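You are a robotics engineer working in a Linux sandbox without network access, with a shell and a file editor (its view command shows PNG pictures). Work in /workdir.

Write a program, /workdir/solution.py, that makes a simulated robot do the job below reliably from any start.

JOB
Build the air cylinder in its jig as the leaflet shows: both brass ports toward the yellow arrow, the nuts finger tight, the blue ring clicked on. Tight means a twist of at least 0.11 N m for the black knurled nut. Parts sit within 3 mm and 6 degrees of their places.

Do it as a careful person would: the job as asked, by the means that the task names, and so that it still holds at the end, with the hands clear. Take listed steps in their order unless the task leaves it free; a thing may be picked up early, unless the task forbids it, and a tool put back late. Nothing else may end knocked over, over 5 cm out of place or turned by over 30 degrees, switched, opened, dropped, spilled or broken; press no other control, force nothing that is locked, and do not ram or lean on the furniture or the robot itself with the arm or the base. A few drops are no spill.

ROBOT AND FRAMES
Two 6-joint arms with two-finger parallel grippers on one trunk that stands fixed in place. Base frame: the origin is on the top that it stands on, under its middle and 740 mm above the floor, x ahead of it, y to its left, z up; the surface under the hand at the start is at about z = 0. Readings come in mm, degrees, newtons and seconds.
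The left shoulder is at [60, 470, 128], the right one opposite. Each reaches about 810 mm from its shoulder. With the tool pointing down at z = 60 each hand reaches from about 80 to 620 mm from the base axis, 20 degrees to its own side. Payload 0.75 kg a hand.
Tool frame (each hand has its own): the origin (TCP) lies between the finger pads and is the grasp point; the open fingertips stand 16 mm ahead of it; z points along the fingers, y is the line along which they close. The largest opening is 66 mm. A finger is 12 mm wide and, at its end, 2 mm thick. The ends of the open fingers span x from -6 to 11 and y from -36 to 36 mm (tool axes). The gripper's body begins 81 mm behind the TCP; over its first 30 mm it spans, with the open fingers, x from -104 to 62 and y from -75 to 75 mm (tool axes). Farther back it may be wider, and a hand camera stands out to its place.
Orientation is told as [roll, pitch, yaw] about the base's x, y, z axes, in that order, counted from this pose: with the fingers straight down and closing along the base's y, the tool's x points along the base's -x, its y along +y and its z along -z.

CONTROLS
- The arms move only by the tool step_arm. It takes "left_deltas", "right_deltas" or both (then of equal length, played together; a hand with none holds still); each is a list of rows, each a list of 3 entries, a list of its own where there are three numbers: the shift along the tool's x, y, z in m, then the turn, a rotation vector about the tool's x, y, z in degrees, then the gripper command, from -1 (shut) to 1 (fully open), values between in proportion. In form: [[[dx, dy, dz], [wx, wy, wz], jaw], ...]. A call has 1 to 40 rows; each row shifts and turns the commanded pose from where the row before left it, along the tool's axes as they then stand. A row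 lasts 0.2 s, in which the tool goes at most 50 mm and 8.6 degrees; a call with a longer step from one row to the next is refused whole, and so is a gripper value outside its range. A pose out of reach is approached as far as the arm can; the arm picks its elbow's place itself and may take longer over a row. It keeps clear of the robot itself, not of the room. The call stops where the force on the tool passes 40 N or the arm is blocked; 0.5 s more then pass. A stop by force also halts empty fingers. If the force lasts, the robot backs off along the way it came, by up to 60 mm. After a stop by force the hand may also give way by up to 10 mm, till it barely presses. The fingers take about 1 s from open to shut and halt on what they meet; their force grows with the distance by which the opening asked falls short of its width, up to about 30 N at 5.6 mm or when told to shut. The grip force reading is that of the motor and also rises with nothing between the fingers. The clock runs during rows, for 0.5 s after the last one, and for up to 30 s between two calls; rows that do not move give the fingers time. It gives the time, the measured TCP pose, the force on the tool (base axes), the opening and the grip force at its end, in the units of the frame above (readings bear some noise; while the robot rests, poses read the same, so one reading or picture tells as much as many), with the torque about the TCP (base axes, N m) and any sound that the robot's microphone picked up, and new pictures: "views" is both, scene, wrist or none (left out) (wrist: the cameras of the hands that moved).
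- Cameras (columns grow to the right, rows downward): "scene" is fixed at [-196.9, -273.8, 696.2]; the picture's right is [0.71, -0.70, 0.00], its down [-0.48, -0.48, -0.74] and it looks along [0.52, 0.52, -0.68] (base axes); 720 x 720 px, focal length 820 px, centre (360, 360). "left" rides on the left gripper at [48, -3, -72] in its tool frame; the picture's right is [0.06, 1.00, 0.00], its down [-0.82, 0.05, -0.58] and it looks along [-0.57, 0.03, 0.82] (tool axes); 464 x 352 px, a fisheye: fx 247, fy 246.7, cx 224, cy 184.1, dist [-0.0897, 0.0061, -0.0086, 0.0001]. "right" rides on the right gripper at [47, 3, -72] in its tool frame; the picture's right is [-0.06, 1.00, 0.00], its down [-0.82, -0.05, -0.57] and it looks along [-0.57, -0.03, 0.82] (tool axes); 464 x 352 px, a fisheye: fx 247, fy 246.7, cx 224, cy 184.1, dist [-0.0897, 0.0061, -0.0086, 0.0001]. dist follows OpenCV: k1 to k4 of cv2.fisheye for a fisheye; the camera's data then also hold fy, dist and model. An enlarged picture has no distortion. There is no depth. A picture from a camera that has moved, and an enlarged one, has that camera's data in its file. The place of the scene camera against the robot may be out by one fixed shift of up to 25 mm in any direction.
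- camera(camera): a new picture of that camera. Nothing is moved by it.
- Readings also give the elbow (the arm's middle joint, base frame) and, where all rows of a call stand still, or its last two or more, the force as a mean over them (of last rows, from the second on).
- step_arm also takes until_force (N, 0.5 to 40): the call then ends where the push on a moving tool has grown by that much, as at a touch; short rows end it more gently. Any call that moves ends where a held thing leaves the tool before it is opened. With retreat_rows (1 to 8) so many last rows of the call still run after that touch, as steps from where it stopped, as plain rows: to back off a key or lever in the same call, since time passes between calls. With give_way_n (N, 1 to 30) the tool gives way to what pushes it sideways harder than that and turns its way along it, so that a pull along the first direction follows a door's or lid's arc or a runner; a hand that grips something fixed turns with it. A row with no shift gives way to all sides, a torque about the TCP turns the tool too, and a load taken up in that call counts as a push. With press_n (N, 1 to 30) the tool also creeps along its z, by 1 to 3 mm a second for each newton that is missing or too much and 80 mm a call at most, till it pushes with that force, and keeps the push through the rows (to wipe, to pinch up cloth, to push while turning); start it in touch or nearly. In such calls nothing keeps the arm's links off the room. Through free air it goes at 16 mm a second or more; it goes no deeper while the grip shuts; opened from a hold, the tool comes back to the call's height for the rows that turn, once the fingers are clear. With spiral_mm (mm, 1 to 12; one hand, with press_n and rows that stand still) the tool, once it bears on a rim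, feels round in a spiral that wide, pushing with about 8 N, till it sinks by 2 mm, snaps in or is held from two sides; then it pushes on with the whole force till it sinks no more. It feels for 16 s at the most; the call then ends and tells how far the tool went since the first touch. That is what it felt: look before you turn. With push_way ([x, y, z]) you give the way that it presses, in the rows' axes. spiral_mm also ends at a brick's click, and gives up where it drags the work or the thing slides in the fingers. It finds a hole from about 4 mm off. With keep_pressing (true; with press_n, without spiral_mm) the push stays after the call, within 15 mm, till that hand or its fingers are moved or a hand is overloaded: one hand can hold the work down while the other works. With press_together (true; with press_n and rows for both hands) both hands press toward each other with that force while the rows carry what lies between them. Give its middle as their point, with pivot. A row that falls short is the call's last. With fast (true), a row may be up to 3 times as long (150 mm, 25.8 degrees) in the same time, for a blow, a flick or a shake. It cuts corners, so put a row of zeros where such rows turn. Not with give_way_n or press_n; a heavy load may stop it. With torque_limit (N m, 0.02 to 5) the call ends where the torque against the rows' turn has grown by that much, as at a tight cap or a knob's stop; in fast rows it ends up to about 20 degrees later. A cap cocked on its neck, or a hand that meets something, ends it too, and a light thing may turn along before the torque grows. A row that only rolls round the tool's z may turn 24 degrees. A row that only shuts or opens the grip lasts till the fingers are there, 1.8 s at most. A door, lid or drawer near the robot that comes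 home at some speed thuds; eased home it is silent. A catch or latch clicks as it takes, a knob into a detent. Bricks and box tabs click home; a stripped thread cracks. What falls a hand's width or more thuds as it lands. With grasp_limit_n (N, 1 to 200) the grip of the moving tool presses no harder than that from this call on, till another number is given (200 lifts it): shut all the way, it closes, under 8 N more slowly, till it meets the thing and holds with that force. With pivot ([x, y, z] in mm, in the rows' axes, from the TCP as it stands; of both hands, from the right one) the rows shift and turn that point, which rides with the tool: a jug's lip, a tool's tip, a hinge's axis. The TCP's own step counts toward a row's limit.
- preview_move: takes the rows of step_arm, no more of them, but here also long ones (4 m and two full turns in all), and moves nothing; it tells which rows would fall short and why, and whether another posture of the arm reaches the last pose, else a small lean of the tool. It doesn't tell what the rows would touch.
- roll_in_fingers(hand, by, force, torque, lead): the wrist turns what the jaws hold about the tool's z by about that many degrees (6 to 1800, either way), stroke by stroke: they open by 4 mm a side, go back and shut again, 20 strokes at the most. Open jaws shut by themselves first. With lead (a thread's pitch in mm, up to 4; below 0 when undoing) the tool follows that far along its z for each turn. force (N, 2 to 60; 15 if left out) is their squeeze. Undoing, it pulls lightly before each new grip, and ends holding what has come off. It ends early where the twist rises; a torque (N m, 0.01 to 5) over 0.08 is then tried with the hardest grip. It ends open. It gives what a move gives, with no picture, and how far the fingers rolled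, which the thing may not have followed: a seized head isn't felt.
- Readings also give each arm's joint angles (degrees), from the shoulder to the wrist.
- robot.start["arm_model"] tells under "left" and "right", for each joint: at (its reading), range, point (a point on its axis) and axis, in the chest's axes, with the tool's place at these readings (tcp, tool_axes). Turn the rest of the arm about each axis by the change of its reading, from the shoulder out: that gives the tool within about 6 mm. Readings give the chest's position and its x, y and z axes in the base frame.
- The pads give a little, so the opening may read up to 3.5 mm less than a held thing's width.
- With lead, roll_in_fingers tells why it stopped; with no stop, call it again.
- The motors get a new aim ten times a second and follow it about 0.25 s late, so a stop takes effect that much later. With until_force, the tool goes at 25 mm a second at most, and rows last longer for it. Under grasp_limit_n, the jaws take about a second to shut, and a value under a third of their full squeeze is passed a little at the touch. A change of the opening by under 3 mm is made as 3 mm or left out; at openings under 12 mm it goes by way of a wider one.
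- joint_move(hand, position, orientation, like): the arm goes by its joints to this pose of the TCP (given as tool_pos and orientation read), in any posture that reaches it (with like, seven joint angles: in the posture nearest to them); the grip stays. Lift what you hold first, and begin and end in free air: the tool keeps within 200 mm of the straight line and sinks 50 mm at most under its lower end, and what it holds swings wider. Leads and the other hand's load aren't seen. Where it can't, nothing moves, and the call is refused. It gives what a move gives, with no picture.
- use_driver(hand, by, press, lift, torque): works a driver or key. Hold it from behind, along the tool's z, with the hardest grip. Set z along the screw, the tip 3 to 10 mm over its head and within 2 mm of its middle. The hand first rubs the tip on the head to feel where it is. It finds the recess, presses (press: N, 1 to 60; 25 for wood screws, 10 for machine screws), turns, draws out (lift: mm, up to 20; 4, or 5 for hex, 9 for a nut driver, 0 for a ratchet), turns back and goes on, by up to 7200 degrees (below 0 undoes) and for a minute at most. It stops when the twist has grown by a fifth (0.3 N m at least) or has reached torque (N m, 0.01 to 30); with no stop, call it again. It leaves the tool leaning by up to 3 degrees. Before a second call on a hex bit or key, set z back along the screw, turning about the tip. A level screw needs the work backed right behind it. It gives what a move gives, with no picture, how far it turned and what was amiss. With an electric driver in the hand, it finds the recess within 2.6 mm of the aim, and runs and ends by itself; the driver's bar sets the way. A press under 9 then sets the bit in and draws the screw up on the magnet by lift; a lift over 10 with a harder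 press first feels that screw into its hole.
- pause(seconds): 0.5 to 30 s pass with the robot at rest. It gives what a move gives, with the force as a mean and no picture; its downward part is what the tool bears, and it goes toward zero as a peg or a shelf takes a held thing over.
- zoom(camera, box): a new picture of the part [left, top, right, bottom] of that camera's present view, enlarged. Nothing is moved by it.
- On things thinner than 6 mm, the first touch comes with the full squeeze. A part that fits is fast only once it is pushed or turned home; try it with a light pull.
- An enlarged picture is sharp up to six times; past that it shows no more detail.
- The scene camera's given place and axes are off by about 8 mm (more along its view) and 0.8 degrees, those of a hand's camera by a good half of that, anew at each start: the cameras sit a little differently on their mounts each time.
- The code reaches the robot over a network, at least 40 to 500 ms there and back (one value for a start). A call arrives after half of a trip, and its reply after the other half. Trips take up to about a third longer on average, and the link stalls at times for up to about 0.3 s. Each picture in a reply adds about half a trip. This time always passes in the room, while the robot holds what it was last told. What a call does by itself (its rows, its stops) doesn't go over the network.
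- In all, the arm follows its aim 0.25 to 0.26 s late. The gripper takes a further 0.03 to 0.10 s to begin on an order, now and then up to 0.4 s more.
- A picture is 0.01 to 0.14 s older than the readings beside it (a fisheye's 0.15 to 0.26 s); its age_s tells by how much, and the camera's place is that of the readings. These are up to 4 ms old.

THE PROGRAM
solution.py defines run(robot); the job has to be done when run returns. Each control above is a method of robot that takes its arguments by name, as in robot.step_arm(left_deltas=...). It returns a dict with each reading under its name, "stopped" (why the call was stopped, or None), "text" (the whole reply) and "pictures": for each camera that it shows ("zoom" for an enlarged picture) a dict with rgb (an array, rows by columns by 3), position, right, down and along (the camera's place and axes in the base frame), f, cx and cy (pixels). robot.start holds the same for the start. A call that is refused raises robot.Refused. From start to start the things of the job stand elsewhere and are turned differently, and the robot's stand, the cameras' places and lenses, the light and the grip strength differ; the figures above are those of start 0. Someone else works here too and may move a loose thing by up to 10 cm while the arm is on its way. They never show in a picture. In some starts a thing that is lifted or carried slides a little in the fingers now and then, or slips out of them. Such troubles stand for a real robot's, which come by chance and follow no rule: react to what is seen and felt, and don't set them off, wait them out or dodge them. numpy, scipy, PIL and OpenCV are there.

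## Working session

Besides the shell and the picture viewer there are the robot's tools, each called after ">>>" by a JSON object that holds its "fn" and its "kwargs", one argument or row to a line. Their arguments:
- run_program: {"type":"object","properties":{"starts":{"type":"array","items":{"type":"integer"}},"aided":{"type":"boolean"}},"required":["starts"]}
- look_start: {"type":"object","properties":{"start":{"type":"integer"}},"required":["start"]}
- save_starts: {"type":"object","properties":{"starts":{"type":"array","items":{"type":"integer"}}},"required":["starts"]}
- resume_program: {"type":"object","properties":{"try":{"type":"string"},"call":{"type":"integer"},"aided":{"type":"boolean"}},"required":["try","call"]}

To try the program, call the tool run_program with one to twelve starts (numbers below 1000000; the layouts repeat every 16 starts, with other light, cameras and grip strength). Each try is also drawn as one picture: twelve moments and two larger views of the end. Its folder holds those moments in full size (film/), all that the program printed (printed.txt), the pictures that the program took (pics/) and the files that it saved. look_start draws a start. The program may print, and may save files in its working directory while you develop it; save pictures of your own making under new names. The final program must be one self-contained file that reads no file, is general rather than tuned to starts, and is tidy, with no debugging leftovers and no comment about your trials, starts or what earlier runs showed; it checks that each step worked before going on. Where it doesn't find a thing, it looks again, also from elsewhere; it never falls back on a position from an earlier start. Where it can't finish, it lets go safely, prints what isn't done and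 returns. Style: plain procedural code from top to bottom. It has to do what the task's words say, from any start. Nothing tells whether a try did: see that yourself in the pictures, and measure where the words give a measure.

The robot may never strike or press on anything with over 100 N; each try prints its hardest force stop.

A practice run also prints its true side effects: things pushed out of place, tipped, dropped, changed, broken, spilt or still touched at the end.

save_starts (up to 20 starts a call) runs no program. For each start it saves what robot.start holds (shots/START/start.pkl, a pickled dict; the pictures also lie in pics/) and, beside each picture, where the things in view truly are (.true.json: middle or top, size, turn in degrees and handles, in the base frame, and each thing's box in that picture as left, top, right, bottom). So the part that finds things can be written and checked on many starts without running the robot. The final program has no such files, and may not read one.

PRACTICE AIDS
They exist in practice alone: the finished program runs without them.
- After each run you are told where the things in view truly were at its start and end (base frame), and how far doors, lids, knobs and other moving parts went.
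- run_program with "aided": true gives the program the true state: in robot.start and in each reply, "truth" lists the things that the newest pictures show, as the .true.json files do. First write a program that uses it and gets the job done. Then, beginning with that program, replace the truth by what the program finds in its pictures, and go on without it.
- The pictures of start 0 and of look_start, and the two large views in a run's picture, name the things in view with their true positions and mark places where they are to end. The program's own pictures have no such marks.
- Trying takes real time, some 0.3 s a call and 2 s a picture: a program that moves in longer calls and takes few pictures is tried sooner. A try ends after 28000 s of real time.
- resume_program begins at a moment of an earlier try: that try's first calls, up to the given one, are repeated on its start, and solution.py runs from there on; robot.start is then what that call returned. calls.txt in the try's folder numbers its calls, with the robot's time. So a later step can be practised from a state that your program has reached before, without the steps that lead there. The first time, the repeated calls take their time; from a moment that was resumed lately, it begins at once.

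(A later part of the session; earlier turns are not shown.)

```bash
cd /workdir && cat src/a_*.py src/b_*.py src/c_*.py
```

```text
"""Builds the tie-rod air cylinder in its jig.

Lengths are in mm and angles in radians unless a name or a remark says otherwise. A pose is a
4 x 4 matrix. A part's frame has its origin in the middle of its foot and its port toward -x.
"""
import itertools
import pickle  #dev
import time  #dev

import cv2
import numpy as np
from scipy.spatial import ConvexHull
from scipy.spatial.transform import Rotation

DEG = np.pi / 180
HANDS = ("left", "right")
CORNERS = ((1, 1), (-1, 1), (-1, -1), (1, -1))
inv = np.linalg.inv
norm = np.linalg.norm


class Trouble(Exception):
    """A step did not work out."""


# ---------------------------------------------------------------- poses

def turn(axis, angle):
    """The pose that turns by angle about the x (0), y (1) or z (2) axis."""
    pose = np.eye(4)
    i, j = (axis + 1) % 3, (axis + 2) % 3
    pose[i, i] = pose[j, j] = np.cos(angle)
    pose[j, i] = np.sin(angle)
    pose[i, j] = -pose[j, i]
    return pose


def at(x=0.0, y=0.0, z=0.0, yaw=0.0):
    pose = turn(2, yaw)
    pose[:3, 3] = x, y, z
    return pose


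def nudge(step):
    """The pose given by a shift and a rotation vector."""
    pose = at(*step[:3])
    pose[:3, :3] = cv2.Rodrigues(np.array(step[3:], float))[0]
    return pose


def rotvec(matrix):
    axis = np.array([matrix[2, 1] - matrix[1, 2], matrix[0, 2] - matrix[2, 0], matrix[1, 0] - matrix[0, 1]])
    size = np.sqrt(axis @ axis) + 1e-15
    return axis * np.arctan2(size, matrix[0, 0] + matrix[1, 1] + matrix[2, 2] - 1) / size


def offset(pose, origin):
    """Shift and rotation vector that lead from origin to pose, along the base's axes."""
    return np.concatenate([pose[:3, 3] - origin[:3, 3], rotvec(pose[:3, :3] @ origin[:3, :3].T)])


def carry(pose, points):
    return np.asarray(points, float) @ pose[:3, :3].T + pose[:3, 3]


def yaw_of(pose):
    return np.arctan2(pose[1, 0], pose[0, 0])


def tilt_of(pose):
    return np.arccos(np.clip(pose[2, 2], -1, 1))


def wrap(angle):
    return (angle + np.pi) % (2 * np.pi) - np.pi


def apart(a, b):
    """The level distance between two poses."""
    return norm(a[:2, 3] - b[:2, 3])


def raised(pose, height):
    return at(z=height) @ pose


DOWN = turn(1, np.pi)


# ---------------------------------------------------------------- arm kinematics

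SHOULDER = {"left": np.array([60, 470, 128.1]), "right": np.array([60, -470, 128.1])}
MIRROR = {"left": np.array([-1, 1, 1, -1, 1, -1]), "right": np.ones(6)}
ELBOW_OUT, UPPER_ARM, FOREARM, WRIST_TO_TCP = 59.55, 300.0, 300.0, 199.9
JOINT_LOW = np.array([-170, -95, 22, -120, 15, -170]) * DEG
JOINT_HIGH = np.array([170, 66, 170, 120, 121, 170]) * DEG

# What the readings miss: joint offsets, the shoulder's place and lean, the sag of three joints
# and the camera's seat on the gripper. FLAW_SIZE is how large each usually is.
FLAW_SIZE = np.r_[np.array([1, 1, 1, 2.5, 2.5, 2.5]) * DEG, 8, 8, 8, np.array([.3, .3, .5, .5, .3]) * DEG,
                  4, 4, 4, np.full(3, .4 * DEG)]
USUAL_SAG = np.array([-.7, -.35, 0]) * DEG

ARM = {}    # for each hand: joints, commanded pose, jaws, calibration and load


def forward(hand, q):
    return (at(*SHOULDER[hand], q[0]) @ turn(1, q[1]) @ at(ELBOW_OUT, 0, UPPER_ARM) @ turn(1, q[2])
            @ at(0, 0, FOREARM, q[3]) @ turn(1, q[4]) @ at(0, 0, WRIST_TO_TCP, q[5]))


def inverse(hand, pose):
    """The elbow-up joints for a pose as it would be read, or None if it is too far."""
    wrist = pose[:3, 3] - WRIST_TO_TCP * pose[:3, 2] - SHOULDER[hand]
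    upper, crook = np.hypot(ELBOW_OUT, UPPER_ARM), np.arctan2(ELBOW_OUT, UPPER_ARM)
    cosine = (wrist @ wrist - upper ** 2 - FOREARM ** 2) / (2 * upper * FOREARM)
    if abs(cosine) > 1:
        return None
    bend = np.arccos(cosine)
    waist = np.arctan2(wrist[1], wrist[0])
    shoulder = (np.arctan2(np.hypot(*wrist[:2]), wrist[2]) - crook
                - np.arctan2(FOREARM * np.sin(bend), upper + FOREARM * cosine))
    rest = (turn(2, waist) @ turn(1, shoulder + bend + crook))[:3, :3].T @ pose[:3, :3]
    return np.array([waist, shoulder, bend + crook, np.arctan2(rest[1, 2], rest[0, 2]),
                     np.arccos(np.clip(rest[2, 2], -1, 1)), np.arctan2(rest[2, 1], -rest[2, 0])])


def joint_error(q, flaws):
    """How far the joints truly stand from their readings q."""
    fore, tool = np.sin(q[1] + q[2]), np.sin(q[1] + q[2] + q[4])
    weight = np.array([.6 * np.sin(q[1] + .2) + .4 * fore + .1 * tool - .7, fore + .25 * tool - 1, tool])
    error = flaws[:6].copy()
    error[[1, 2, 4]] += (flaws[11:14] + USUAL_SAG) * weight
    return error


def stand_error(hand, flaws):
    return nudge([*(SHOULDER[hand] + flaws[6:9]), *flaws[9:11], 0]) @ at(*-SHOULDER[hand])


def true_pose(hand, q, flaws=None):
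    """Where the tool truly is when the joints read q."""
    flaws = ARM[hand]["flaws"] if flaws is None else flaws
    return stand_error(hand, flaws) @ forward(hand, q + joint_error(q, flaws))


def joints_for(hand, pose):
    """The joint readings at which the tool truly is at pose, or None if it is out of reach."""
    flaws = ARM[hand]["flaws"]
    q = bent = inverse(hand, inv(stand_error(hand, flaws)) @ pose)
    if bent is None:
        return None
    for _ in range(3):
        q = bent - joint_error(q, flaws)
    return q if (q > JOINT_LOW).all() and (q < JOINT_HIGH).all() else None


def camera_seat(hand, flaws=None):
    """The pose of a hand's camera in its tool frame."""
    flaws = ARM[hand]["flaws"] if flaws is None else flaws
    return at(*flaws[14:17]) @ ARM[hand]["seat"] @ nudge([0, 0, 0, *flaws[17:20]])


def tool_pose(hand):
    return true_pose(hand, ARM[hand]["q"])


def read_pose(reply, hand):
    pose = at(*reply[hand + "_tool_pos"])
    pose[:3, :3] = Rotation.from_euler("xyz", reply[hand + "_orientation"], degrees=True).as_matrix()
    return pose @ DOWN


def read_joints(reply, hand):
    """The joint angles, sharpened with the reading of the tool's pose."""
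    q = np.delete(reply[hand + "_joint angles"], 2) * MIRROR[hand] * DEG
    pose = forward(hand, q)
    slopes = np.array([offset(forward(hand, q + 1e-5 * unit), pose) / 1e-5 for unit in np.eye(6)]).T
    trust = 1 / np.r_[np.full(3, .12), np.full(3, .045 * DEG)]
    rows = np.vstack([slopes * trust[:, None], np.eye(6) / (.04 * DEG)])
    misses = np.r_[offset(read_pose(reply, hand), pose) * trust, np.zeros(6)]
    return q + np.linalg.lstsq(rows, misses, rcond=None)[0]
# ---------------------------------------------------------------- shapes
# A shape has edges (rows of a point and its tangent), upright tubes whose outline depends on the
# view (x, y, radius, foot, top), and solids that hide what lies behind them: convex blocks (rows
# of planes) and upright rounds (x, y, bore radius, radius, foot, top).

ROD_OUT, ROD_TOP = 22.0, 120.0
PLATE_TOP, CAP_THICK, SPIGOT, BARREL_LONG, PISTON_LONG = 10.0, 24.0, 5.0, 64.0, 123.0
NUT_TALL = 16.0


def line(start, end, count):
    start, way = np.array(start, float), np.subtract(end, start, dtype=float)
    return np.c_[start + (np.arange(count)[:, None] + .5) / count * way, np.tile(way / norm(way), (count, 1))]


def circle(radius, z, count, x=0.0, y=0.0):
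    angle = (np.arange(count) + .5) * 2 * np.pi / count
    cos, sin = np.cos(angle), np.sin(angle)
    return np.c_[x + radius * cos, y + radius * sin, np.full(count, z), -sin, cos, np.zeros(count)]


def outline(corners, count):
    return np.vstack([line(a, b, count) for a, b in zip(corners, corners[1:] + corners[:1])])


def moved(pose, edges):
    return np.c_[carry(pose, edges[:, :3]), edges[:, 3:] @ pose[:3, :3].T]


def fourfold(*edges):
    return np.vstack([moved(turn(2, k * np.pi / 2), np.vstack(edges)) for k in range(4)])


def hull(points):
    return np.unique(ConvexHull(points).equations.round(6), axis=0)


def box(xs, ys, zs):
    return hull(list(itertools.product(xs, ys, zs)))


def shape(edges, tubes=(), blocks=(), rounds=()):
    return {"edges": np.vstack(edges), "tubes": list(tubes), "blocks": list(blocks), "rounds": list(rounds)}


def cap_outline(z):
    return fourfold(line([28.9, -22, z], [28.9, 22, z], 16), circle(6.9, z, 16, 22, 22)[:4])


def cap_block(foot):
    rim = fourfold(circle(7, 0, 8, 22, 22)[:2], line([29, -44, 0], [29, 44, 0], 2))[:, :2]
    return hull([[x, y, z] for x, y in rim for z in (foot, foot + CAP_THICK)])


def finger_shape(gap):
    edges, blocks = [], []
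    for side in (1, -1):
        def point(x, y, z):
            return [x, side * (gap / 2 + y - .1), z]
        edges += [line(point(9.57, 0, 16), point(-.44, 0, 16), 10),
                  line(point(-.44, 0, 16), point(-10.76, 2.86, -14), 20),
                  line(point(9.57, 1.62, 16), point(13.3, 11, -4), 20)]
        blocks.append(hull([point(x, y, 17) for x in (-1.5, 10.5) for y in (0, 3)]
                           + [point(x, y, -64) for x in (-29, 27) for y in (3, 44)]))
    return shape(edges, blocks=blocks)


RODS = [(a * ROD_OUT, b * ROD_OUT) for a, b in CORNERS]
PLATE = np.array([55.4, 59.4])
BOLTS = [(a * 44.95, b * 48.95) for a, b in CORNERS]
SHAPES = {
    "jig": shape(
        [outline([[*(PLATE * corner), PLATE_TOP] for corner in CORNERS], 24),
         outline([[-39.7, 0, PLATE_TOP], [-54, 12.3, PLATE_TOP], [-54, -12.3, PLATE_TOP]], 8),
         fourfold(outline([[35 + 3.58 * a, 16.1 * b, 17.8] for a, b in CORNERS], 6),
                  line([29.45, -16, 15.6], [29.45, 16, 15.6], 6)),
         *[circle(8.75, 11.6, 18, x, y) for x, y in BOLTS]],
        blocks=[box((-PLATE[0], PLATE[0]), (-PLATE[1], PLATE[1]), (0, PLATE_TOP))],
        rounds=[(x, y, 0, 6.5, 0, 17) for x, y in BOLTS]),
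    "end cap": shape(
        [cap_outline(23.6), cap_outline(0), circle(17.8, 29, 36), circle(19.7, 27, 36),
         *[circle(2.05, ROD_TOP, 8, x, y) for x, y in RODS]],
        tubes=[(x, y, 2.92, CAP_THICK, ROD_TOP - 3) for x, y in RODS],
        blocks=[cap_block(0)],
        rounds=[(0, 0, 0, 19.7, 0, 27)] + [(x, y, 0, 3, 0, ROD_TOP - 1.5) for x, y in RODS]),
    "barrel": shape(
        [circle(22.9, BARREL_LONG - .2, 48), circle(20.4, BARREL_LONG - .2, 48), circle(23, 0, 36)],
        tubes=[(0, 0, 23, 0, BARREL_LONG)],
        rounds=[(0, 0, 20.2, 23, 0, BARREL_LONG)]),
    "piston": shape(
        [circle(18.9, 16.8, 36), circle(7.98, 16.8, 14), circle(4.9, PISTON_LONG, 16),
         *[circle(19.65, z, 24) for z in (2, 4.6, 11.1, 13.7)]],
        tubes=[(0, 0, 19.65, 1, 16), (0, 0, 7.98, 17, 96), (0, 0, 5.5, 109, PISTON_LONG - 2)],
        rounds=[(0, 0, 0, 19.65, 0, 16), (0, 0, 0, 8, 0, 101), (0, 0, 0, 5.5, 0, PISTON_LONG - 1)]),
    "front cap": shape(
        [cap_outline(28.8), cap_outline(SPIGOT), circle(13.8, 32, 28), circle(8.45, 32, 22),
         *[circle(3.46, 29, 12, x, y) for x, y in RODS]],
        blocks=[cap_block(SPIGOT)],
        rounds=[(0, 0, 0, 13.8, 0, 32)]),
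    "ring": shape(
        [circle(13, 0, 30), circle(13, 8.2, 30), circle(11, 9, 16), circle(8.2, 11, 26), circle(8.25, .1, 20)],
        tubes=[(0, 0, 13, 0, 8.2)],
        rounds=[(0, 0, 8.2, 13, 0, 8.2), (0, 0, 8.2, 9.2, 0, 10.9)]),
    "nut": shape(
        [circle(7.9, 15.8, 28), circle(7.9, 3.4, 28), circle(6.5, 0, 20), circle(3.35, NUT_TALL, 16)],
        tubes=[(0, 0, 7.9, 3.4, NUT_TALL)],
        rounds=[(0, 0, 0, 7.9, 3.4, NUT_TALL), (0, 0, 0, 6.5, 0, NUT_TALL)]),
}
TALL = {kind: solid["edges"][:, 2].max() for kind, solid in SHAPES.items()}
WIDE = {kind: norm(solid["edges"][:, :2], axis=1).max() for kind, solid in SHAPES.items()}


def hidden(points, eye, solid):
    """Which points a shape hides from the eye; all are given in the shape's frame."""
    skin = .35
    ray = eye - points
    ray /= norm(ray, axis=1)[:, None]
    ray[np.abs(ray) < 1e-9] = 1e-9
    hit = np.zeros(len(points), bool)
    for planes in solid["blocks"]:
        closing = ray @ planes[:, :3].T + 1e-12
        reach = -(points @ planes[:, :3].T + planes[:, 3] + skin) / closing
        hit |= np.where(closing < 0, reach, 0).max(1).clip(0) < np.where(closing > 0, reach, np.inf).min(1)
    level = (ray[:, :2] ** 2).sum(1)
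    for x, y, bore, radius, foot, top in solid["rounds"]:
        ends = (np.array([[foot + skin], [top - skin]]) - points[:, 2]) / ray[:, 2]
        beside = points[:, :2] - [x, y]
        nearest = -(beside * ray[:, :2]).sum(1) / level
        miss = (beside ** 2).sum(1) / level - nearest ** 2
        half = np.sqrt(((radius - skin) ** 2 / level - miss).clip(0))
        enter, leave = np.maximum(ends.min(0), nearest - half).clip(0), np.minimum(ends.max(0), nearest + half)
        inner = np.sqrt(((bore + skin) ** 2 / level - miss).clip(0)) if bore else -np.inf
        hit |= (enter < leave) & ((enter < nearest - inner) | (leave > nearest + inner))
    return hit


def seen_edges(solid, pose, eye, others=()):
    """The edges of a shape, in its frame, that the eye can see past the other (shape, pose) pairs."""
    local = carry(inv(pose), eye)
    edges = [solid["edges"]]
    for x, y, radius, foot, top in solid["tubes"]:
        toward = np.arctan2(local[1] - y, local[0] - x)
        half = np.arccos(min(1, radius / (np.hypot(local[0] - x, local[1] - y) + 1e-9)))
        for angle in (toward + half, toward - half):
            side = [x + radius * np.cos(angle), y + radius * np.sin(angle)]
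            edges.append(line(side + [foot], side + [top], int(3 + (top - foot) / 6)))
    edges = np.vstack(edges)
    edges = edges[~hidden(edges[:, :3], local, solid)]
    for other, place in others:
        back = inv(place)
        edges = edges[~hidden(carry(back @ pose, edges[:, :3]), carry(back, eye), other)]
    return edges
# ---------------------------------------------------------------- pictures

def camera_pose(data):
    pose = at(*data["position"])
    pose[:3, :3] = Rotation.from_matrix(np.array([data["right"], data["down"], data["along"]]).T).as_matrix()
    return pose


def enlarge(robot, hand, left, top, right, bottom):
    """An enlarged picture of a part of a hand camera's view, with the arm's state at that time."""
    lens = ARM[hand]["lens"]
    height, width = lens["rgb"].shape[:2]
    left, top = int(np.clip(left, 0, width - 24)), int(np.clip(top, 0, height - 24))
    window = [left, top, int(np.clip(right, left + 24, width)), int(np.clip(bottom, top + 24, height))]
    data = robot.zoom(camera=hand, box=window)["pictures"]["zoom"]
    picture = {"hand": hand, "q": ARM[hand]["q"], "gap": ARM[hand]["gap"], "rgb": np.asarray(data["rgb"]),
               "f": data["f"], "centre": np.array([data["cx"], data["cy"]]) - .5}
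    SHOTS.append({k: v for k, v in picture.items()} | {"t": DEV.get("t"), "flaws": ARM[hand]["flaws"], "tag": DEV.get("tag")})  #dev
    picture["id"] = len(SHOTS) - 1  #dev
    picture["log"] = cv2.GaussianBlur(np.log(picture["rgb"].astype(np.float32) + 20), (0, 0), .7)
    return locate(picture)


def locate(picture):
    """Works out the places of a picture's camera and fingers with the present calibration."""
    tool = true_pose(picture["hand"], picture["q"])
    picture["camera"] = tool @ camera_seat(picture["hand"])
    picture["eye"] = picture["camera"][:3, 3]
    picture["tool"] = tool
    picture["fingers"] = (finger_shape(picture["gap"]), tool)
    return picture


def photograph(robot, hand, points):
    """An enlarged picture that just holds these points."""
    lens = ARM[hand]["lens"]
    local = carry(inv(tool_pose(hand) @ camera_seat(hand)), points)
    flat = (local[:, :2] / local[:, 2:].clip(1)).clip(-1.3, 1.3)
    middle, half = (flat.min(0) + flat.max(0)) / 2, max(np.ptp(flat, axis=0).max() / 2, .155)
    matrix = np.array([[lens["f"], 0, lens["cx"]], [0, lens["fy"], lens["cy"]], [0, 0, 1]])
    cross = middle + half * np.array([[[-1, 0], [0, -1], [1, 0], [0, 1]]])
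    pixels = cv2.fisheye.distortPoints(cross, matrix, np.array(lens["dist"], float))[0]
    window = np.array([pixels[0, 0], pixels[1, 1], pixels[2, 0], pixels[3, 1]])
    for _ in range(4):
        corners = np.array([[[window[i], window[j]] for i in (0, 2) for j in (1, 3)]])
        shown = cv2.fisheye.undistortPoints(corners, matrix, np.array(lens["dist"], float))[0]
        excess = np.r_[shown.min(0) - middle + half, shown.max(0) - middle - half].clip(-.3, .3)
        window -= .4 * lens["f"] * np.r_[excess[:2].clip(max=0), excess[2:].clip(min=0)] / (1 + middle @ middle)
    return enlarge(robot, hand, *window)


def around(pose, radius, foot, top):
    """Points that enclose an upright round."""
    return carry(pose, np.vstack([circle(radius, z, 8)[:, :3] for z in (foot, top)]))


def project(picture, points):
    local = (points - picture["eye"]) @ picture["camera"][:3, :3]
    return local[..., :2] / local[..., 2:].clip(1) * picture["f"] + picture["centre"]


def inside(picture, pixels, border=3):
    return ((pixels > border) & (pixels < np.array(picture["rgb"].shape[1::-1]) - 1 - border)).all(-1)


def sample(image, pixels):
    """An image's values at a table of pixels."""
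    return cv2.remap(image, pixels.astype(np.float32), None, cv2.INTER_LINEAR, borderMode=cv2.BORDER_REPLICATE)


def log_colours(rgb):
    """Each pixel's brightness, and its red and blue against its green, as logarithms."""
    red, green, blue = np.log(cv2.GaussianBlur(np.asarray(rgb, np.float32), (0, 0), 1) + 4).transpose(2, 0, 1)
    return green, red - green, blue - green


def top_tint(rgb):
    """The red and blue of the green top as this camera shows it."""
    light, red, blue = log_colours(rgb)
    likely = (red + blue < -.2) & (red < 0) & (blue < 0) & (light > 3.6)
    return np.median(red[likely]), np.median(blue[likely])


def colours(picture):
    """Masks of the top's green and of blue, yellow and dark things in a picture."""
    if "colours" not in picture:
        light, red, blue = log_colours(picture["rgb"])
        red, blue = red - ARM[picture["hand"]]["tint"][0], blue - ARM[picture["hand"]]["tint"][1]
        green = (np.abs(red + blue) < .19) & (np.abs(red - blue) < .19)
        light = light - (np.median(light[green]) if green.mean() > .1 else 4.6)
        picture["colours"] = {
            "green": green & (light > -1.3) & (light < .55),
            "bare": green & (np.abs(light) < .55),
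            "blue": (blue > .3) & (blue - red > .36),
            "yellow": (red - blue > .45) & (red > .25) & (light > -.9),
            "dark": (light < -.1) & (np.abs(red - blue) < .22) & (red + blue > .15) | (light < -1.3)}
    return picture["colours"]


def shows(picture, colour, points):
    """For each point, whether the picture has that colour there."""
    pixels = project(picture, np.asarray(points, float))
    within = inside(picture, pixels)
    index = np.where(within[..., None], pixels, 0).round().astype(int)
    return colours(picture)[colour][index[..., 1], index[..., 0]] & within


def in_view(picture, points, others=()):
    """For each point, whether it is in the picture and not behind the fingers or the other shapes."""
    seen = inside(picture, project(picture, points))
    for solid, pose in (picture["fingers"], *others):
        back = inv(pose)
        seen[seen] = ~hidden(carry(back, points[seen]), carry(back, picture["eye"]), solid)
    return seen


# ---------------------------------------------------------------- fitting shapes to pictures

def edge_normals(picture, edges):
    """Where edges fall in a picture, and which way is across them."""
    pixels = project(picture, edges[:, :3])
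    along = project(picture, edges[:, :3] + .05 * edges[:, 3:]) - pixels
    return pixels, along[:, ::-1] * [1, -1] / (norm(along, axis=1)[:, None] + 1e-9)


def nearest_edges(picture, pixels, normals, reach):
    """How far along each normal the likeliest edge of the picture lies, and how clear it is."""
    steps = np.arange(-reach - 1, reach + 1.01, .5)
    ladder = pixels[:, None] + steps[:, None] * normals[:, None]
    aside = normals[:, None, ::-1] * [1, -1]
    profile = sum(sample(picture["log"], ladder + k * aside) for k in (-1.5, 0, 1.5)) / 3
    slope = norm(profile[:, 2:] - profile[:, :-2], axis=2)
    before, peak, after, steps = slope[:, :-2], slope[:, 1:-1], slope[:, 2:], steps[2:-2]
    merit = ((peak >= before) & (peak > after) & (peak > .04)) * np.sqrt(peak) * np.exp(-1.2 * (steps / reach) ** 2)
    best = np.arange(len(pixels)), merit.argmax(1)
    fine = .25 * (before[best] - after[best]) / np.minimum(before[best] - 2 * peak[best] + after[best], -1e-9)
    return steps[best[1]] + fine.clip(-.5, .5), np.minimum(peak[best] / .15, 1) * (merit[best] > 0)


def fit(solid, pose, pictures, doubt, others=(), reach=2.5, pivot=np.eye(4)):
    """Moves a shape from pose till its edges lie on those of the pictures.

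    doubt is how far the pose may be off, along and about the axes of pivot (a pose in the shape's
    frame); reach is how far an edge is sought at first. Gives the pose, the share of the edges in
    view that were found, and the pose's covariance.
    """
    first, doubt, back = pose, np.maximum(doubt, 1e-6), inv(pivot)
    for span in np.geomspace(reach, .25, 10):
        weights = np.diag(1 / doubt ** 2)
        pull = -weights @ offset(inv(first @ pivot) @ pose @ pivot, np.eye(4))
        found = []
        for picture in pictures:
            edges = seen_edges(solid, pose, picture["eye"], (picture["fingers"], *others))
            edges = edges[inside(picture, project(picture, carry(pose, edges[:, :3])))]
            if len(edges) < 6:
                continue
            pixels, normals = edge_normals(picture, moved(pose, edges))
            scale = picture["f"] / np.median(carry(inv(picture["camera"]) @ pose, edges[:, :3])[:, 2])
            width = max(2.0, round(span * scale))
            miss, clear = nearest_edges(picture, pixels, normals, width)
            nudged = [carry(pose @ pivot @ nudge(1e-4 * unit) @ back, edges[:, :3]) for unit in np.eye(6)]
            slopes = ((project(picture, np.array(nudged)) - pixels) * normals).sum(2).T / 1e-4
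            trust = clear / (1 + (miss / (.4 * width)) ** 2) / width ** 2
            weights += slopes.T @ (slopes * trust[:, None])
            pull += slopes.T @ (trust * miss)
            found += list((clear > 0) & (np.abs(miss) < max(1, .25 * scale)))
            picture["marks"] = (pixels, (clear > 0) & (np.abs(miss) < max(1, .25 * scale)))  #dev
        pose = pose @ pivot @ nudge(np.linalg.solve(weights, pull)) @ back
    dev_marks(pictures)  #dev
    return pose, sum(found) / max(len(found), 25), inv(weights)


def doubts(level, height, tilt, yaw):
    """A pose's doubt from sizes in mm and degrees."""
    return np.array([level, level, height, tilt * DEG, tilt * DEG, yaw * DEG])


def edge_maps(picture, blur):
    """For eight directions, how much like an edge across that direction each pixel looks."""
    if ("edges", blur) not in picture:
        soft = cv2.GaussianBlur(picture["log"], (0, 0), blur)
        dx, dy = cv2.Sobel(soft, -1, 1, 0, scale=blur / 8), cv2.Sobel(soft, -1, 0, 1, scale=blur / 8)
        xx, xy, yy = (cv2.transform(product, np.ones((1, 3))) for product in (dx * dx, dx * dy, dy * dy))
        slopes = np.array([np.sqrt(np.abs(xx * c * c + 2 * xy * c * s + yy * s * s))
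                           for c, s in circle(1, 0, 16)[:8, :2].astype(np.float32)])
        maps = (slopes - np.roll(slopes, 4, axis=0)) / (slopes.max(0) + .04)
        picture["edges", blur] = np.pad(maps[:, 1:-1, 1:-1], ((0, 0), (1, 1), (1, 1))).astype(np.float16)
    return picture["edges", blur]


def likeness(solid, pose, shifts, picture, step, others=()):
    """For each shift of pose (step mm apart), how well a shape's edges match and how many are in view."""
    middle = at(*shifts.mean(0)) @ pose
    edges = seen_edges(solid, middle, picture["eye"], (picture["fingers"], *others))
    if len(edges) < 12:
        return np.zeros(len(shifts)), np.zeros(len(shifts))
    normals = edge_normals(picture, moved(middle, edges))[1]
    facing = np.floor(np.arctan2(normals[:, 1], normals[:, 0]) / np.pi * 8).astype(np.int32) % 8
    scale = picture["f"] / norm(middle[:3, 3] - picture["eye"])
    maps = edge_maps(picture, float(np.clip(round(.4 * step * scale), 1, 5)))
    local = carry(inv(picture["camera"]) @ pose, edges[:, :3]).astype(np.float32)
    aside = (shifts @ picture["camera"][:3, :3]).astype(np.float32)
    x, y, z = (aside[:, [k]] + local[:, k] for k in range(3))
    zoom, (height, width) = np.float32(picture["f"]) / z.clip(1), maps.shape[1:]
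    column = (x * zoom + np.float32(picture["centre"][0] + .5)).clip(0, width - 1).astype(np.int32)
    row = (y * zoom + np.float32(picture["centre"][1] + .5)).clip(0, height - 1).astype(np.int32)
    merits = maps.take((facing * height + row) * width + column)
    return merits.sum(1, dtype=np.float32), np.count_nonzero(merits, axis=1)


def grid(*axes):
    return np.array(np.meshgrid(*axes, indexing="ij"), float).reshape(len(axes), -1).T


def likeliest(solid, poses, shifts, picture, step, others):
    """The one of the poses, with the one of the shifts (step mm apart), that looks most like the picture."""
    total, count = np.swapaxes([likeness(solid, pose, shifts, picture, step, others) for pose in poses], 0, 1)
    merits = total / np.maximum(count, .6 * count.max() + 1)
    which, where = np.unravel_index(merits.argmax(), merits.shape)
    return at(*shifts[where]) @ poses[which]


def seek(solid, pose, picture, level, height=0.0, yaws=(0,), others=()):
    """The pose within so many mm, and turned by one of yaws (degrees), that looks most like the picture."""
    step = max(level / 8, .6)
    across = np.arange(-level, level + .01, step)
    shifts = grid(across, across, np.linspace(-height, height, 2 * int(np.ceil(height / step / 3)) + 1))
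    return likeliest(solid, [pose @ turn(2, yaw * DEG) for yaw in yaws], shifts, picture, step, others)
```

```bash
cd /workdir && cat src/d_*.py src/e_*.py src/f_*.py src/dev_hooks.py
```

```text
# ---------------------------------------------------------------- moving the arms
# Each joint sticks until its command leads it by about SLACK. Commands are therefore worked out
# joint by joint: a moving joint is led by its slack, and a brief shiver centres it.

SLACK = np.array([.27, .7, .6, .32, .27, .27]) * DEG
SHIVER = (1.2, -1.2, 1.2, -1.2, 1, -1, .6, 0)
WIDEST = 66.0


def take_readings(reply, anew=()):
    """Notes a reply's readings; the hands in anew are now commanded to where they stand."""
    DEV["t"] = reply["time"]  #dev
    DEV["reply"] = reply  #dev
    for hand in HANDS:
        arm = ARM[hand]
        arm["q"], arm["gap"] = read_joints(reply, hand), reply[hand + "_finger_gap"]
        arm["push"], arm["torque"] = reply[hand + "_contact_force"][2], reply[hand + "_torque"][2]
        if hand in anew:
            arm["command"] = forward(hand, arm["q"])


def wake(robot):
    DEV["live"] = hasattr(robot, "zoom")  #dev
    for hand in HANDS:
        lens = robot.start["pictures"][hand]
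        seat = inv(read_pose(robot.start, hand)) @ camera_pose(lens)
        seat[:3, 3] = 47.5, -3 if hand == "left" else 3, -72
        ARM[hand] = {"seat": seat, "flaws": np.zeros(len(FLAW_SIZE)), "opening": WIDEST, "held": None,
                     "bias": np.zeros(6), "lead": np.zeros(6), "aim": read_joints(robot.start, hand),
                     "lens": lens, "tint": top_tint(lens["rgb"])}
    take_readings(robot.start, HANDS)


def command(robot, hand, poses, openings=None):
    """Plays commanded poses, one a row, with an opening for each or with the present one."""
    arm, rows = ARM[hand], []
    for pose, opening in zip(poses, openings or itertools.repeat(arm["opening"])):
        step = offset(inv(arm["command"]) @ pose, np.eye(4)).round(9)
        most = 8.4 * DEG if step[:5].any() else 23.9 * DEG
        parts = int(max(norm(step[:3]) / 48, norm(step[3:]) / most)) + 1
        for k in range(parts):
            shift = nudge(step * k / parts)[:3, :3].T @ step[:3] / parts
            rows.append([(shift / 1000).tolist(), (step[3:] / parts / DEG).tolist(), 2 * opening / WIDEST - 1])
        arm["command"], arm["opening"] = pose, opening
    for first in range(0, len(rows), 40):
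        reply = robot.step_arm(**{hand + "_deltas": rows[first:first + 40]})
        take_readings(reply, [hand] if reply["stopped"] else [])
        dev_call(hand, reply, {})  #dev
        if reply["stopped"]:
            arm["lead"], arm["aim"] = np.zeros(6), arm["q"]
            raise Trouble(f"the {hand} hand was {reply['stopped']}")
        if arm["held"] and arm["gap"] < arm["held"]["gap"] - 4:
            raise Trouble(f"the {arm['held']['kind']} has left the fingers")


def way_to(hand, goal, pace, first=None):
    """Joint angles on the straight way to a true pose, pace mm or a like turn apart."""
    first, last = ARM[hand]["q"] if first is None else first, joints_for(hand, goal)
    if last is None:
        raise Trouble(f"the {hand} hand cannot reach that far")
    start, end = true_pose(hand, first)[:3, 3], goal[:3, 3]
    spin = (last - first)[5] - (last - first)[0]
    count = int(max(norm(end - start) / pace, np.abs(np.r_[last - first, spin]).max() / (8 * DEG))) + 1
    joints = []
    for share in np.arange(1, count) / count:
        plain = first + share * (last - first)
        pose = true_pose(hand, plain)
        pose[:3, 3] = start + share * (end - start)
        q = joints_for(hand, pose)
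        joints.append(plain if q is None else q)
    return joints + [last]


def follow(robot, hand, joints, shiver=True):
    """Leads the arm through a list of joint angles."""
    arm, poses = ARM[hand], []
    last, lead = arm["q"], arm["lead"]
    for q in joints:
        lead = (lead + (q - last) / (.25 * DEG)).clip(-1, 1)
        poses.append(forward(hand, q + arm["bias"] + lead * SLACK))
        last = q
    if shiver:
        poses += [forward(hand, last + arm["bias"] + k * SLACK) for k in SHIVER]
    arm["lead"], arm["aim"] = lead * (not shiver), last
    command(robot, hand, poses)


def glide(robot, hand, goal, pace=8.0):
    """Moves the tool straight to a true pose."""
    follow(robot, hand, way_to(hand, goal, pace))


def settle(robot, hand, goal, level, height=1.5, tip=(0, 0, 16), tries=7):
    """Corrects the command till the point tip of the tool is that near its goal."""
    arm, wanted = ARM[hand], joints_for(hand, goal)
    if wanted is None:
        raise Trouble(f"the {hand} hand cannot reach that far")
    for attempt in range(tries):
        miss = carry(tool_pose(hand), tip) - carry(goal, tip)
        lean = norm(offset(tool_pose(hand), goal)[3:])
        ease = 1 + .1 * attempt
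        if norm(miss[:2]) < level * ease and abs(miss[2]) < height * ease and lean < DEG:
            break
        gain = 0 if arm["lead"].any() else .9 if attempt < 2 else .55
        arm["bias"] = (arm["bias"] + gain * (arm["aim"] - arm["q"])).clip(-4 * DEG, 4 * DEG)
        arm["lead"], arm["aim"] = np.zeros(6), wanted
        command(robot, hand, [forward(hand, wanted + arm["bias"] + k * SLACK) for k in SHIVER])
    dev_print("   settle", hand, attempt, (carry(tool_pose(hand), tip) - carry(goal, tip)).round(2), round(lean / DEG, 2))  #dev


def relax(robot, hand):
    """Takes the push off whatever the hand bears on."""
    arm = ARM[hand]
    arm["lead"], arm["aim"] = np.zeros(6), arm["q"]
    command(robot, hand, [forward(hand, arm["q"] + arm["bias"])])


def set_jaws(robot, hand, opening):
    command(robot, hand, [ARM[hand]["command"]] * 2, [opening] * 2)
# ---------------------------------------------------------------- calibrating the arms on the jig

TABLE_X, TABLE_Y = np.arange(15, 630, 3), np.arange(-345, 540, 3)
TABLE = grid(TABLE_X, TABLE_Y, [0])

# The jig's pose, the parts, the x of the leaflet's foot for each y, and each spot's distance from clutter.
WORLD = {"jig": None, "parts": [], "leaflet": np.full(len(TABLE_Y), 420.0),
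         "clutter": np.full((len(TABLE_X), len(TABLE_Y)), 100.0)}
SIGHTS = []     # hand, joints, whether the jig or the fingers were seen, their pose in the camera, weights


def note_sight(picture, fixed, pose, spread):
    play = doubts(.35, .35, .12, .12) if fixed else doubts(.1, .3, .2, .2)
    trust = np.linalg.cholesky(inv(spread + np.diag(play ** 2))).T
    SIGHTS.append((picture["hand"], picture["q"], fixed, inv(picture["camera"]) @ pose, trust))


def sight_miss(sight, flaws, jig):
    hand, q, fixed, seen, trust = sight
    expected = inv(true_pose(hand, q, flaws)) @ at(*jig[:2], 0, jig[2]) if fixed else np.eye(4)
    return trust @ offset(inv(camera_seat(hand, flaws) @ seen) @ expected, np.eye(4))


def calibrate():
    """Finds the flaws of both arms and the jig's place that explain all sights best."""
    size = len(FLAW_SIZE)
    values = np.r_[ARM["left"]["flaws"], ARM["right"]["flaws"], WORLD["jig"][:2, 3], yaw_of(WORLD["jig"])]
    prior = 1 / np.r_[FLAW_SIZE, FLAW_SIZE, 1e4, 1e4, 1e2] ** 2
    for _ in range(3):
        weights, pull = np.diag(prior), -prior * values
        DEV["calib"] = []  #dev
        for sight in SIGHTS:
            index = np.r_[np.arange(size) + size * HANDS.index(sight[0]), -3, -2, -1]
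            miss = sight_miss(sight, *np.split(values[index], [size]))
            slopes = np.array([sight_miss(sight, *np.split(values[index] + 1e-6 * unit, [size])) - miss
                               for unit in np.eye(size + 3)]).T / 1e-6
            trust = 1 / np.sqrt(1 + miss @ miss / 50)
            weights[np.ix_(index, index)] += trust * slopes.T @ slopes
            pull[index] -= trust * slopes.T @ miss
            DEV["calib"].append(miss)  #dev
        values = values + np.linalg.solve(weights, pull)
    ARM["left"]["flaws"], ARM["right"]["flaws"] = values[:size], values[size:-3]
    WORLD["jig"] = at(*values[-3:-1], 0, values[-1])


def sight_jig(picture, guess, doubt):
    """Measures the jig in a picture, up to doubt mm from guess; gives its pose, or None."""
    jig = SHAPES["jig"]
    pose = seek(jig, guess, picture, doubt, doubt / 2, np.array([-1, 0, 1]) * doubt / 8)
    pose = seek(jig, pose, picture, 5, 6, (-2, 0, 2))
    pose, share, spread = fit(jig, pose, [picture], doubts(20, 20, 6, 6), reach=5)
    pose, share, spread = fit(jig, pose, [picture], doubts(20, 20, 6, 6), reach=2)
    arrow = shows(picture, "yellow", carry(pose, [[-50, 0, PLATE_TOP], [50, 0, PLATE_TOP]]))
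    dev_print("   jig", picture["hand"], picture["id"], round(share, 2), arrow, offset(pose, guess)[:3].round(1), (offset(pose, guess)[3:] / DEG).round(1))  #dev
    if share < .6 or arrow[1] or np.sqrt(np.diag(spread)[3:]).max() > .6 * DEG:
        return None
    note_sight(picture, True, pose, spread)
    return pose


def blue_plates(picture):
    """Rough poses of the blue plates with a yellow arrow that a picture shows."""
    points = TABLE + [0, 0, PLATE_TOP]
    blue = shows(picture, "blue", points).reshape(len(TABLE_X), -1)
    cover = cv2.blur(blue.astype(np.float32), (39, 39)).ravel()
    yellow = points[shows(picture, "yellow", points)]
    poses = []
    while cover.max() > .4:
        middle = points[cover.argmax()]
        cover[norm(points - middle, axis=1) < 120] = 0
        arrow = yellow[np.abs(norm(yellow - middle, axis=1) - 50) < 18]
        if len(arrow) > 5:
            away = middle - np.median(arrow, axis=0)
            poses.append(at(*middle[:2], 0, np.arctan2(away[1], away[0])))
    return poses


def jig_picture(robot, hand, pose, margin):
    return photograph(robot, hand, carry(pose, [[*((PLATE + margin) * corner), PLATE_TOP] for corner in CORNERS]))


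def find_jig(robot, hand, picture):
    for guess in blue_plates(picture):
        close = jig_picture(robot, hand, guess, 20)
        guess = seek(SHAPES["jig"], guess, close, 20, 0, range(-18, 19, 6))
        pose = sight_jig(close, guess, 15)
        if pose is not None:
            WORLD["jig"] = at(*pose[:2, 3], 0, yaw_of(pose))
            return calibrate()


def measure_jig(robot, hand):
    """Adds a sight of the jig from where the hand stands."""
    known = sum(sight[0] == hand for sight in SIGHTS)
    doubt = 40 if known == 0 else 20 if known < 4 else 8
    if sight_jig(jig_picture(robot, hand, WORLD["jig"], .7 * doubt), WORLD["jig"], doubt) is not None:
        calibrate()


def measure_fingers(robot, hand, gap):
    """Adds a sight of the hand's own fingers."""
    set_jaws(robot, hand, gap)
    tool = tool_pose(hand)
    picture = photograph(robot, hand, carry(tool, grid([-10, 14], [-gap / 2 - 12, gap / 2 + 12], [-10, 18])))
    fingers = dict(picture["fingers"][0], blocks=[])
    picture["fingers"] = (fingers, tool)
    pose = seek(fingers, tool, picture, 5, 10)
    pose, share, spread = fit(fingers, pose, [picture], doubts(5, 5, .5, .5), reach=1.5)
    dev_print("   fingers", hand, round(share, 2), offset(inv(tool) @ pose, np.eye(4))[:3].round(1))  #dev
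    if share > .6:
        note_sight(picture, False, pose, spread)
        calibrate()
# ---------------------------------------------------------------- keeping clear

ROOM = {"blocks": [], "rounds": [(0, 0, 0, 52, 0, 115), (-5, 0, 0, 30, 0, 2000)]
        + [(*SHOULDER[hand][:2], 0, radius, 0, top) for hand in HANDS for radius, top in ((130, 25), (70, 190))]}
LEAFLET_LEAN, LEAFLET_TOP, CLUTTER_TOP = .33, 275, 24
PARK = {"left": at(280, 430, 240, -np.pi / 2) @ DOWN, "right": at(260, -400, 240, np.pi / 2) @ DOWN}


def finger_points(gap):
    """Points on the fingers, in the tool frame."""
    points = []
    for up in np.r_[0:40:4, 40:95:8]:
        flare = min(up, 63)
        across = np.linspace(-1 - .35 * flare, 10 + .25 * flare, 4 + flare // 8)
        points += [[x, side * (gap / 2 + y), 16 - up] for x in across for side in (1, -1)
                   for y in (.09 * up, min(1.8 + .47 * up, 28))]
    return np.array(points)


BODY = np.vstack([grid(np.linspace(-26, 26, 6), np.linspace(-76, 76, 16), [-78]),
                  grid(np.linspace(32, 62, 4), [-10, 0, 10], [-66]),
                  grid(np.linspace(-112, -35, 8), np.linspace(-24, 24, 5), [-96, -140])])


def distance(points, solid):
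    """How far the points stay from a shape, taken to reach down to the top; all in the shape's frame."""
    gaps = [np.maximum(np.hypot(points[:, 0] - x, points[:, 1] - y) - radius, points[:, 2] - top).min()
            for x, y, _, radius, _, top in solid["rounds"]]
    for planes in solid["blocks"]:
        planes = planes[planes[:, 2] > -.9]
        gaps.append((points @ planes[:, :3].T + planes[:, 3]).max(1).min())
    return min(gaps)


def standing(but=None):
    """The jig and the parts that no hand holds, as (shape, pose) pairs."""
    return [(SHAPES["jig"], WORLD["jig"])] + [(SHAPES[part["kind"]], part["pose"]) for part in WORLD["parts"]
                                              if part is not but and part["state"] in ("loose", "fitted")]


def clearance(points, things):
    """How far the points stay from the room, the leaflet, low clutter and the (shape, pose) pairs."""
    gaps = [distance(points, ROOM)]
    beyond = np.interp(points[:, 1], TABLE_Y, WORLD["leaflet"]) + LEAFLET_LEAN * points[:, 2] - points[:, 0]
    gaps.append(np.maximum(beyond, points[:, 2] - LEAFLET_TOP).min())
    low = points[points[:, 2] < CLUTTER_TOP + 20]
    if len(low):
        cells = ((low[:, :2] - TABLE[0, :2]) / 3).round().clip(0, [len(TABLE_X) - 1, len(TABLE_Y) - 1]).astype(int)
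        gaps.append(np.maximum(WORLD["clutter"][cells[:, 0], cells[:, 1]], low[:, 2] - CLUTTER_TOP).min())
    middle, size = points[:, :2].mean(0), np.ptp(points[:, :2], axis=0).max()
    for solid, pose in things:
        if norm(pose[:2, 3] - middle) < size + 140:
            gaps.append(distance(carry(inv(pose), points), solid))
    return min(gaps)


def hand_points(hand):
    """Points on a gripper and on what it holds, in the tool frame."""
    points = [finger_points(ARM[hand]["gap"]), BODY]
    if ARM[hand]["held"]:
        part = ARM[hand]["held"]
        points.append(carry(part["in hand"], SHAPES[part["kind"]]["edges"][:, :3]))
    return np.vstack(points)


def highest(hand, pose, height):
    """The joints for pose, raised as near to that height as the arm gets."""
    for lift in np.arange(max(height - pose[2, 3], 0), -10, -10).clip(0):
        q = joints_for(hand, raised(pose, lift))
        if q is not None:
            return q


def travel(robot, hand, goal, pace=40.0, margin=22.0):
    """Goes up, across and down to a true pose, high enough to clear all that is known.

    An empty hand also stays above the tallest loose part, which may have been moved.
    """
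    level = [true_pose(hand, q) for q in [ARM[hand]["q"]] + way_to(hand, goal, pace)]
    points, things = hand_points(hand), standing() if WORLD["jig"] is not None else []
    lowest = min(level[0][2, 3], goal[2, 3])
    if not ARM[hand]["held"]:
        lowest = max([lowest] + [TALL[part["kind"]] + 35 for part in WORLD["parts"] if part["state"] != "fitted"])
    routes = []
    for height in np.arange(lowest, lowest + 260, 15):
        joints = [q for q in (highest(hand, pose, height) for pose in level) if q is not None]
        room = min(clearance(carry(true_pose(hand, q), points), things) for q in joints)
        routes.append((min(room, margin) - height / 100, room, joints))
        if room >= margin:
            break
    _, room, joints = max(routes, key=lambda route: route[0])
    dev_print("   travel", hand, goal[:3, 3].round(), "top", true_pose(hand, joints[len(joints) // 2])[2, 3].round(), "room", round(room, 1))  #dev
    if room < 0:
        raise Trouble(f"the {hand} hand has no free way")
    first, last = true_pose(hand, joints[0]), true_pose(hand, joints[-1])
    up = way_to(hand, first, pace / 2) if first[2, 3] > level[0][2, 3] + 3 else []
    down = way_to(hand, goal, pace / 2, joints[-1]) if last[2, 3] > goal[2, 3] + 3 else []
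    follow(robot, hand, up + up[-1:] + joints[1:] + joints[-1:] + down)


def park(robot, hand):
    if norm(tool_pose(hand)[:3, 3] - PARK[hand][:3, 3]) > 40:
        travel(robot, hand, PARK[hand])


def make_way(robot, hand):
    """Takes the other hand out of the way."""
    park(robot, HANDS[1 - HANDS.index(hand)])


def unbend(robot, hand):
    """Leads an arm away from the straight elbow, where straight moves may turn it inside out."""
    outward = ARM[hand]["q"][0]
    for reach in (380, 300, 230):
        if ARM[hand]["q"][2] < 35 * DEG:
            pose = at(*SHOULDER[hand][:2], 250, outward) @ at(reach, yaw=-outward) @ DOWN
            like = np.insert(inverse(hand, pose) * MIRROR[hand] / DEG, 2, 0)
            take_readings(robot.joint_move(hand=hand, position=pose[:3, 3].tolist(), orientation=[0, 0, 0],
                                           like=like.tolist()))
            ARM[hand].update(command=pose, aim=ARM[hand]["q"])


def vantage(hand, target, distance, roll=0.0, lean=0.0, bearing=0.0):
    """A tool pose that looks at a point, leaning outward as far as the reach calls for.

    roll and bearing (degrees) count from the direction in which the arm stretches; lean (degrees)
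    tips the tool toward that bearing.
    """
    outward = np.arctan2(*(target - SHOULDER[hand])[1::-1])
    for more in (0, 10, 20, 30, 40, -10, -20):
        pose = (at(*target, outward) @ turn(1, -more * DEG) @ turn(2, bearing * DEG) @ turn(1, -lean * DEG)
                @ turn(2, (roll - bearing) * DEG) @ DOWN @ at(15, 0, -distance))
        if joints_for(hand, pose) is not None and pose[2, 3] > 170 and clearance(carry(pose, BODY), []) > 25:
            return pose
SHOTS, DEV = [], {}
np.set_printoptions(suppress=True, linewidth=200)
def dev_print(*a):
    line = f"[{DEV.get('t',0):.0f}] " + " ".join(str(x) for x in a)
    if DEV.get("live"): open("log.txt", "a").write(line + "\n")
    elif not DEV.get("quiet"): print(line)
def dev_marks(pictures):
    for p in pictures:
        if "marks" in p and "id" in p and p["id"] < len(SHOTS): SHOTS[p["id"]].setdefault("marks", []).append(p.pop("marks"))
def dev_call(hand, reply, options):
    if reply["stopped"] or options:
        extra = [l for l in reply["text"].split("\n") if not l.startswith(("left_", "right_", "chest", "time"))]
        dev_print("   call", hand, options, "F", reply[hand + "_contact_force"], "gap", reply[hand + "_finger_gap"], tool_pose(hand)[:3, 3].round(1), " | ".join(extra))
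def dev_save(extra=None):
    shots = [dict(s, rgb=cv2.imencode(".png", s["rgb"])[1]) for s in SHOTS]
    pickle.dump(dict(shots=shots, arm=ARM, world=globals().get("WORLD"), dev={k: v for k, v in DEV.items() if k != "reply"}, extra=extra), open("log.pkl", "wb"))
class Counted:
    def __init__(self, robot): self.robot, self.start, self.Refused = robot, robot.start, robot.Refused
    def __getattr__(self, name):
        f = getattr(self.robot, name)
        def call(**k):
            DEV["calls"] = DEV.get("calls", 0) + 1
            r = f(**k)
            if "truth" in r: DEV["truth"] = r["truth"]
            return r
        return call
def dev_snap(name):
    pickle.dump((ARM, WORLD, SIGHTS, DEV.get("calls")), open(f"snap_{name}.pkl", "wb")); dev_print("SNAP", name, "call", DEV.get("calls"))
def dev_resume(path):
    arm, world, sights, calls = pickle.load(open(path, "rb")); ARM.update(arm); WORLD.update(world); SIGHTS[:] = sights; DEV.update(live=True, calls=calls)
```

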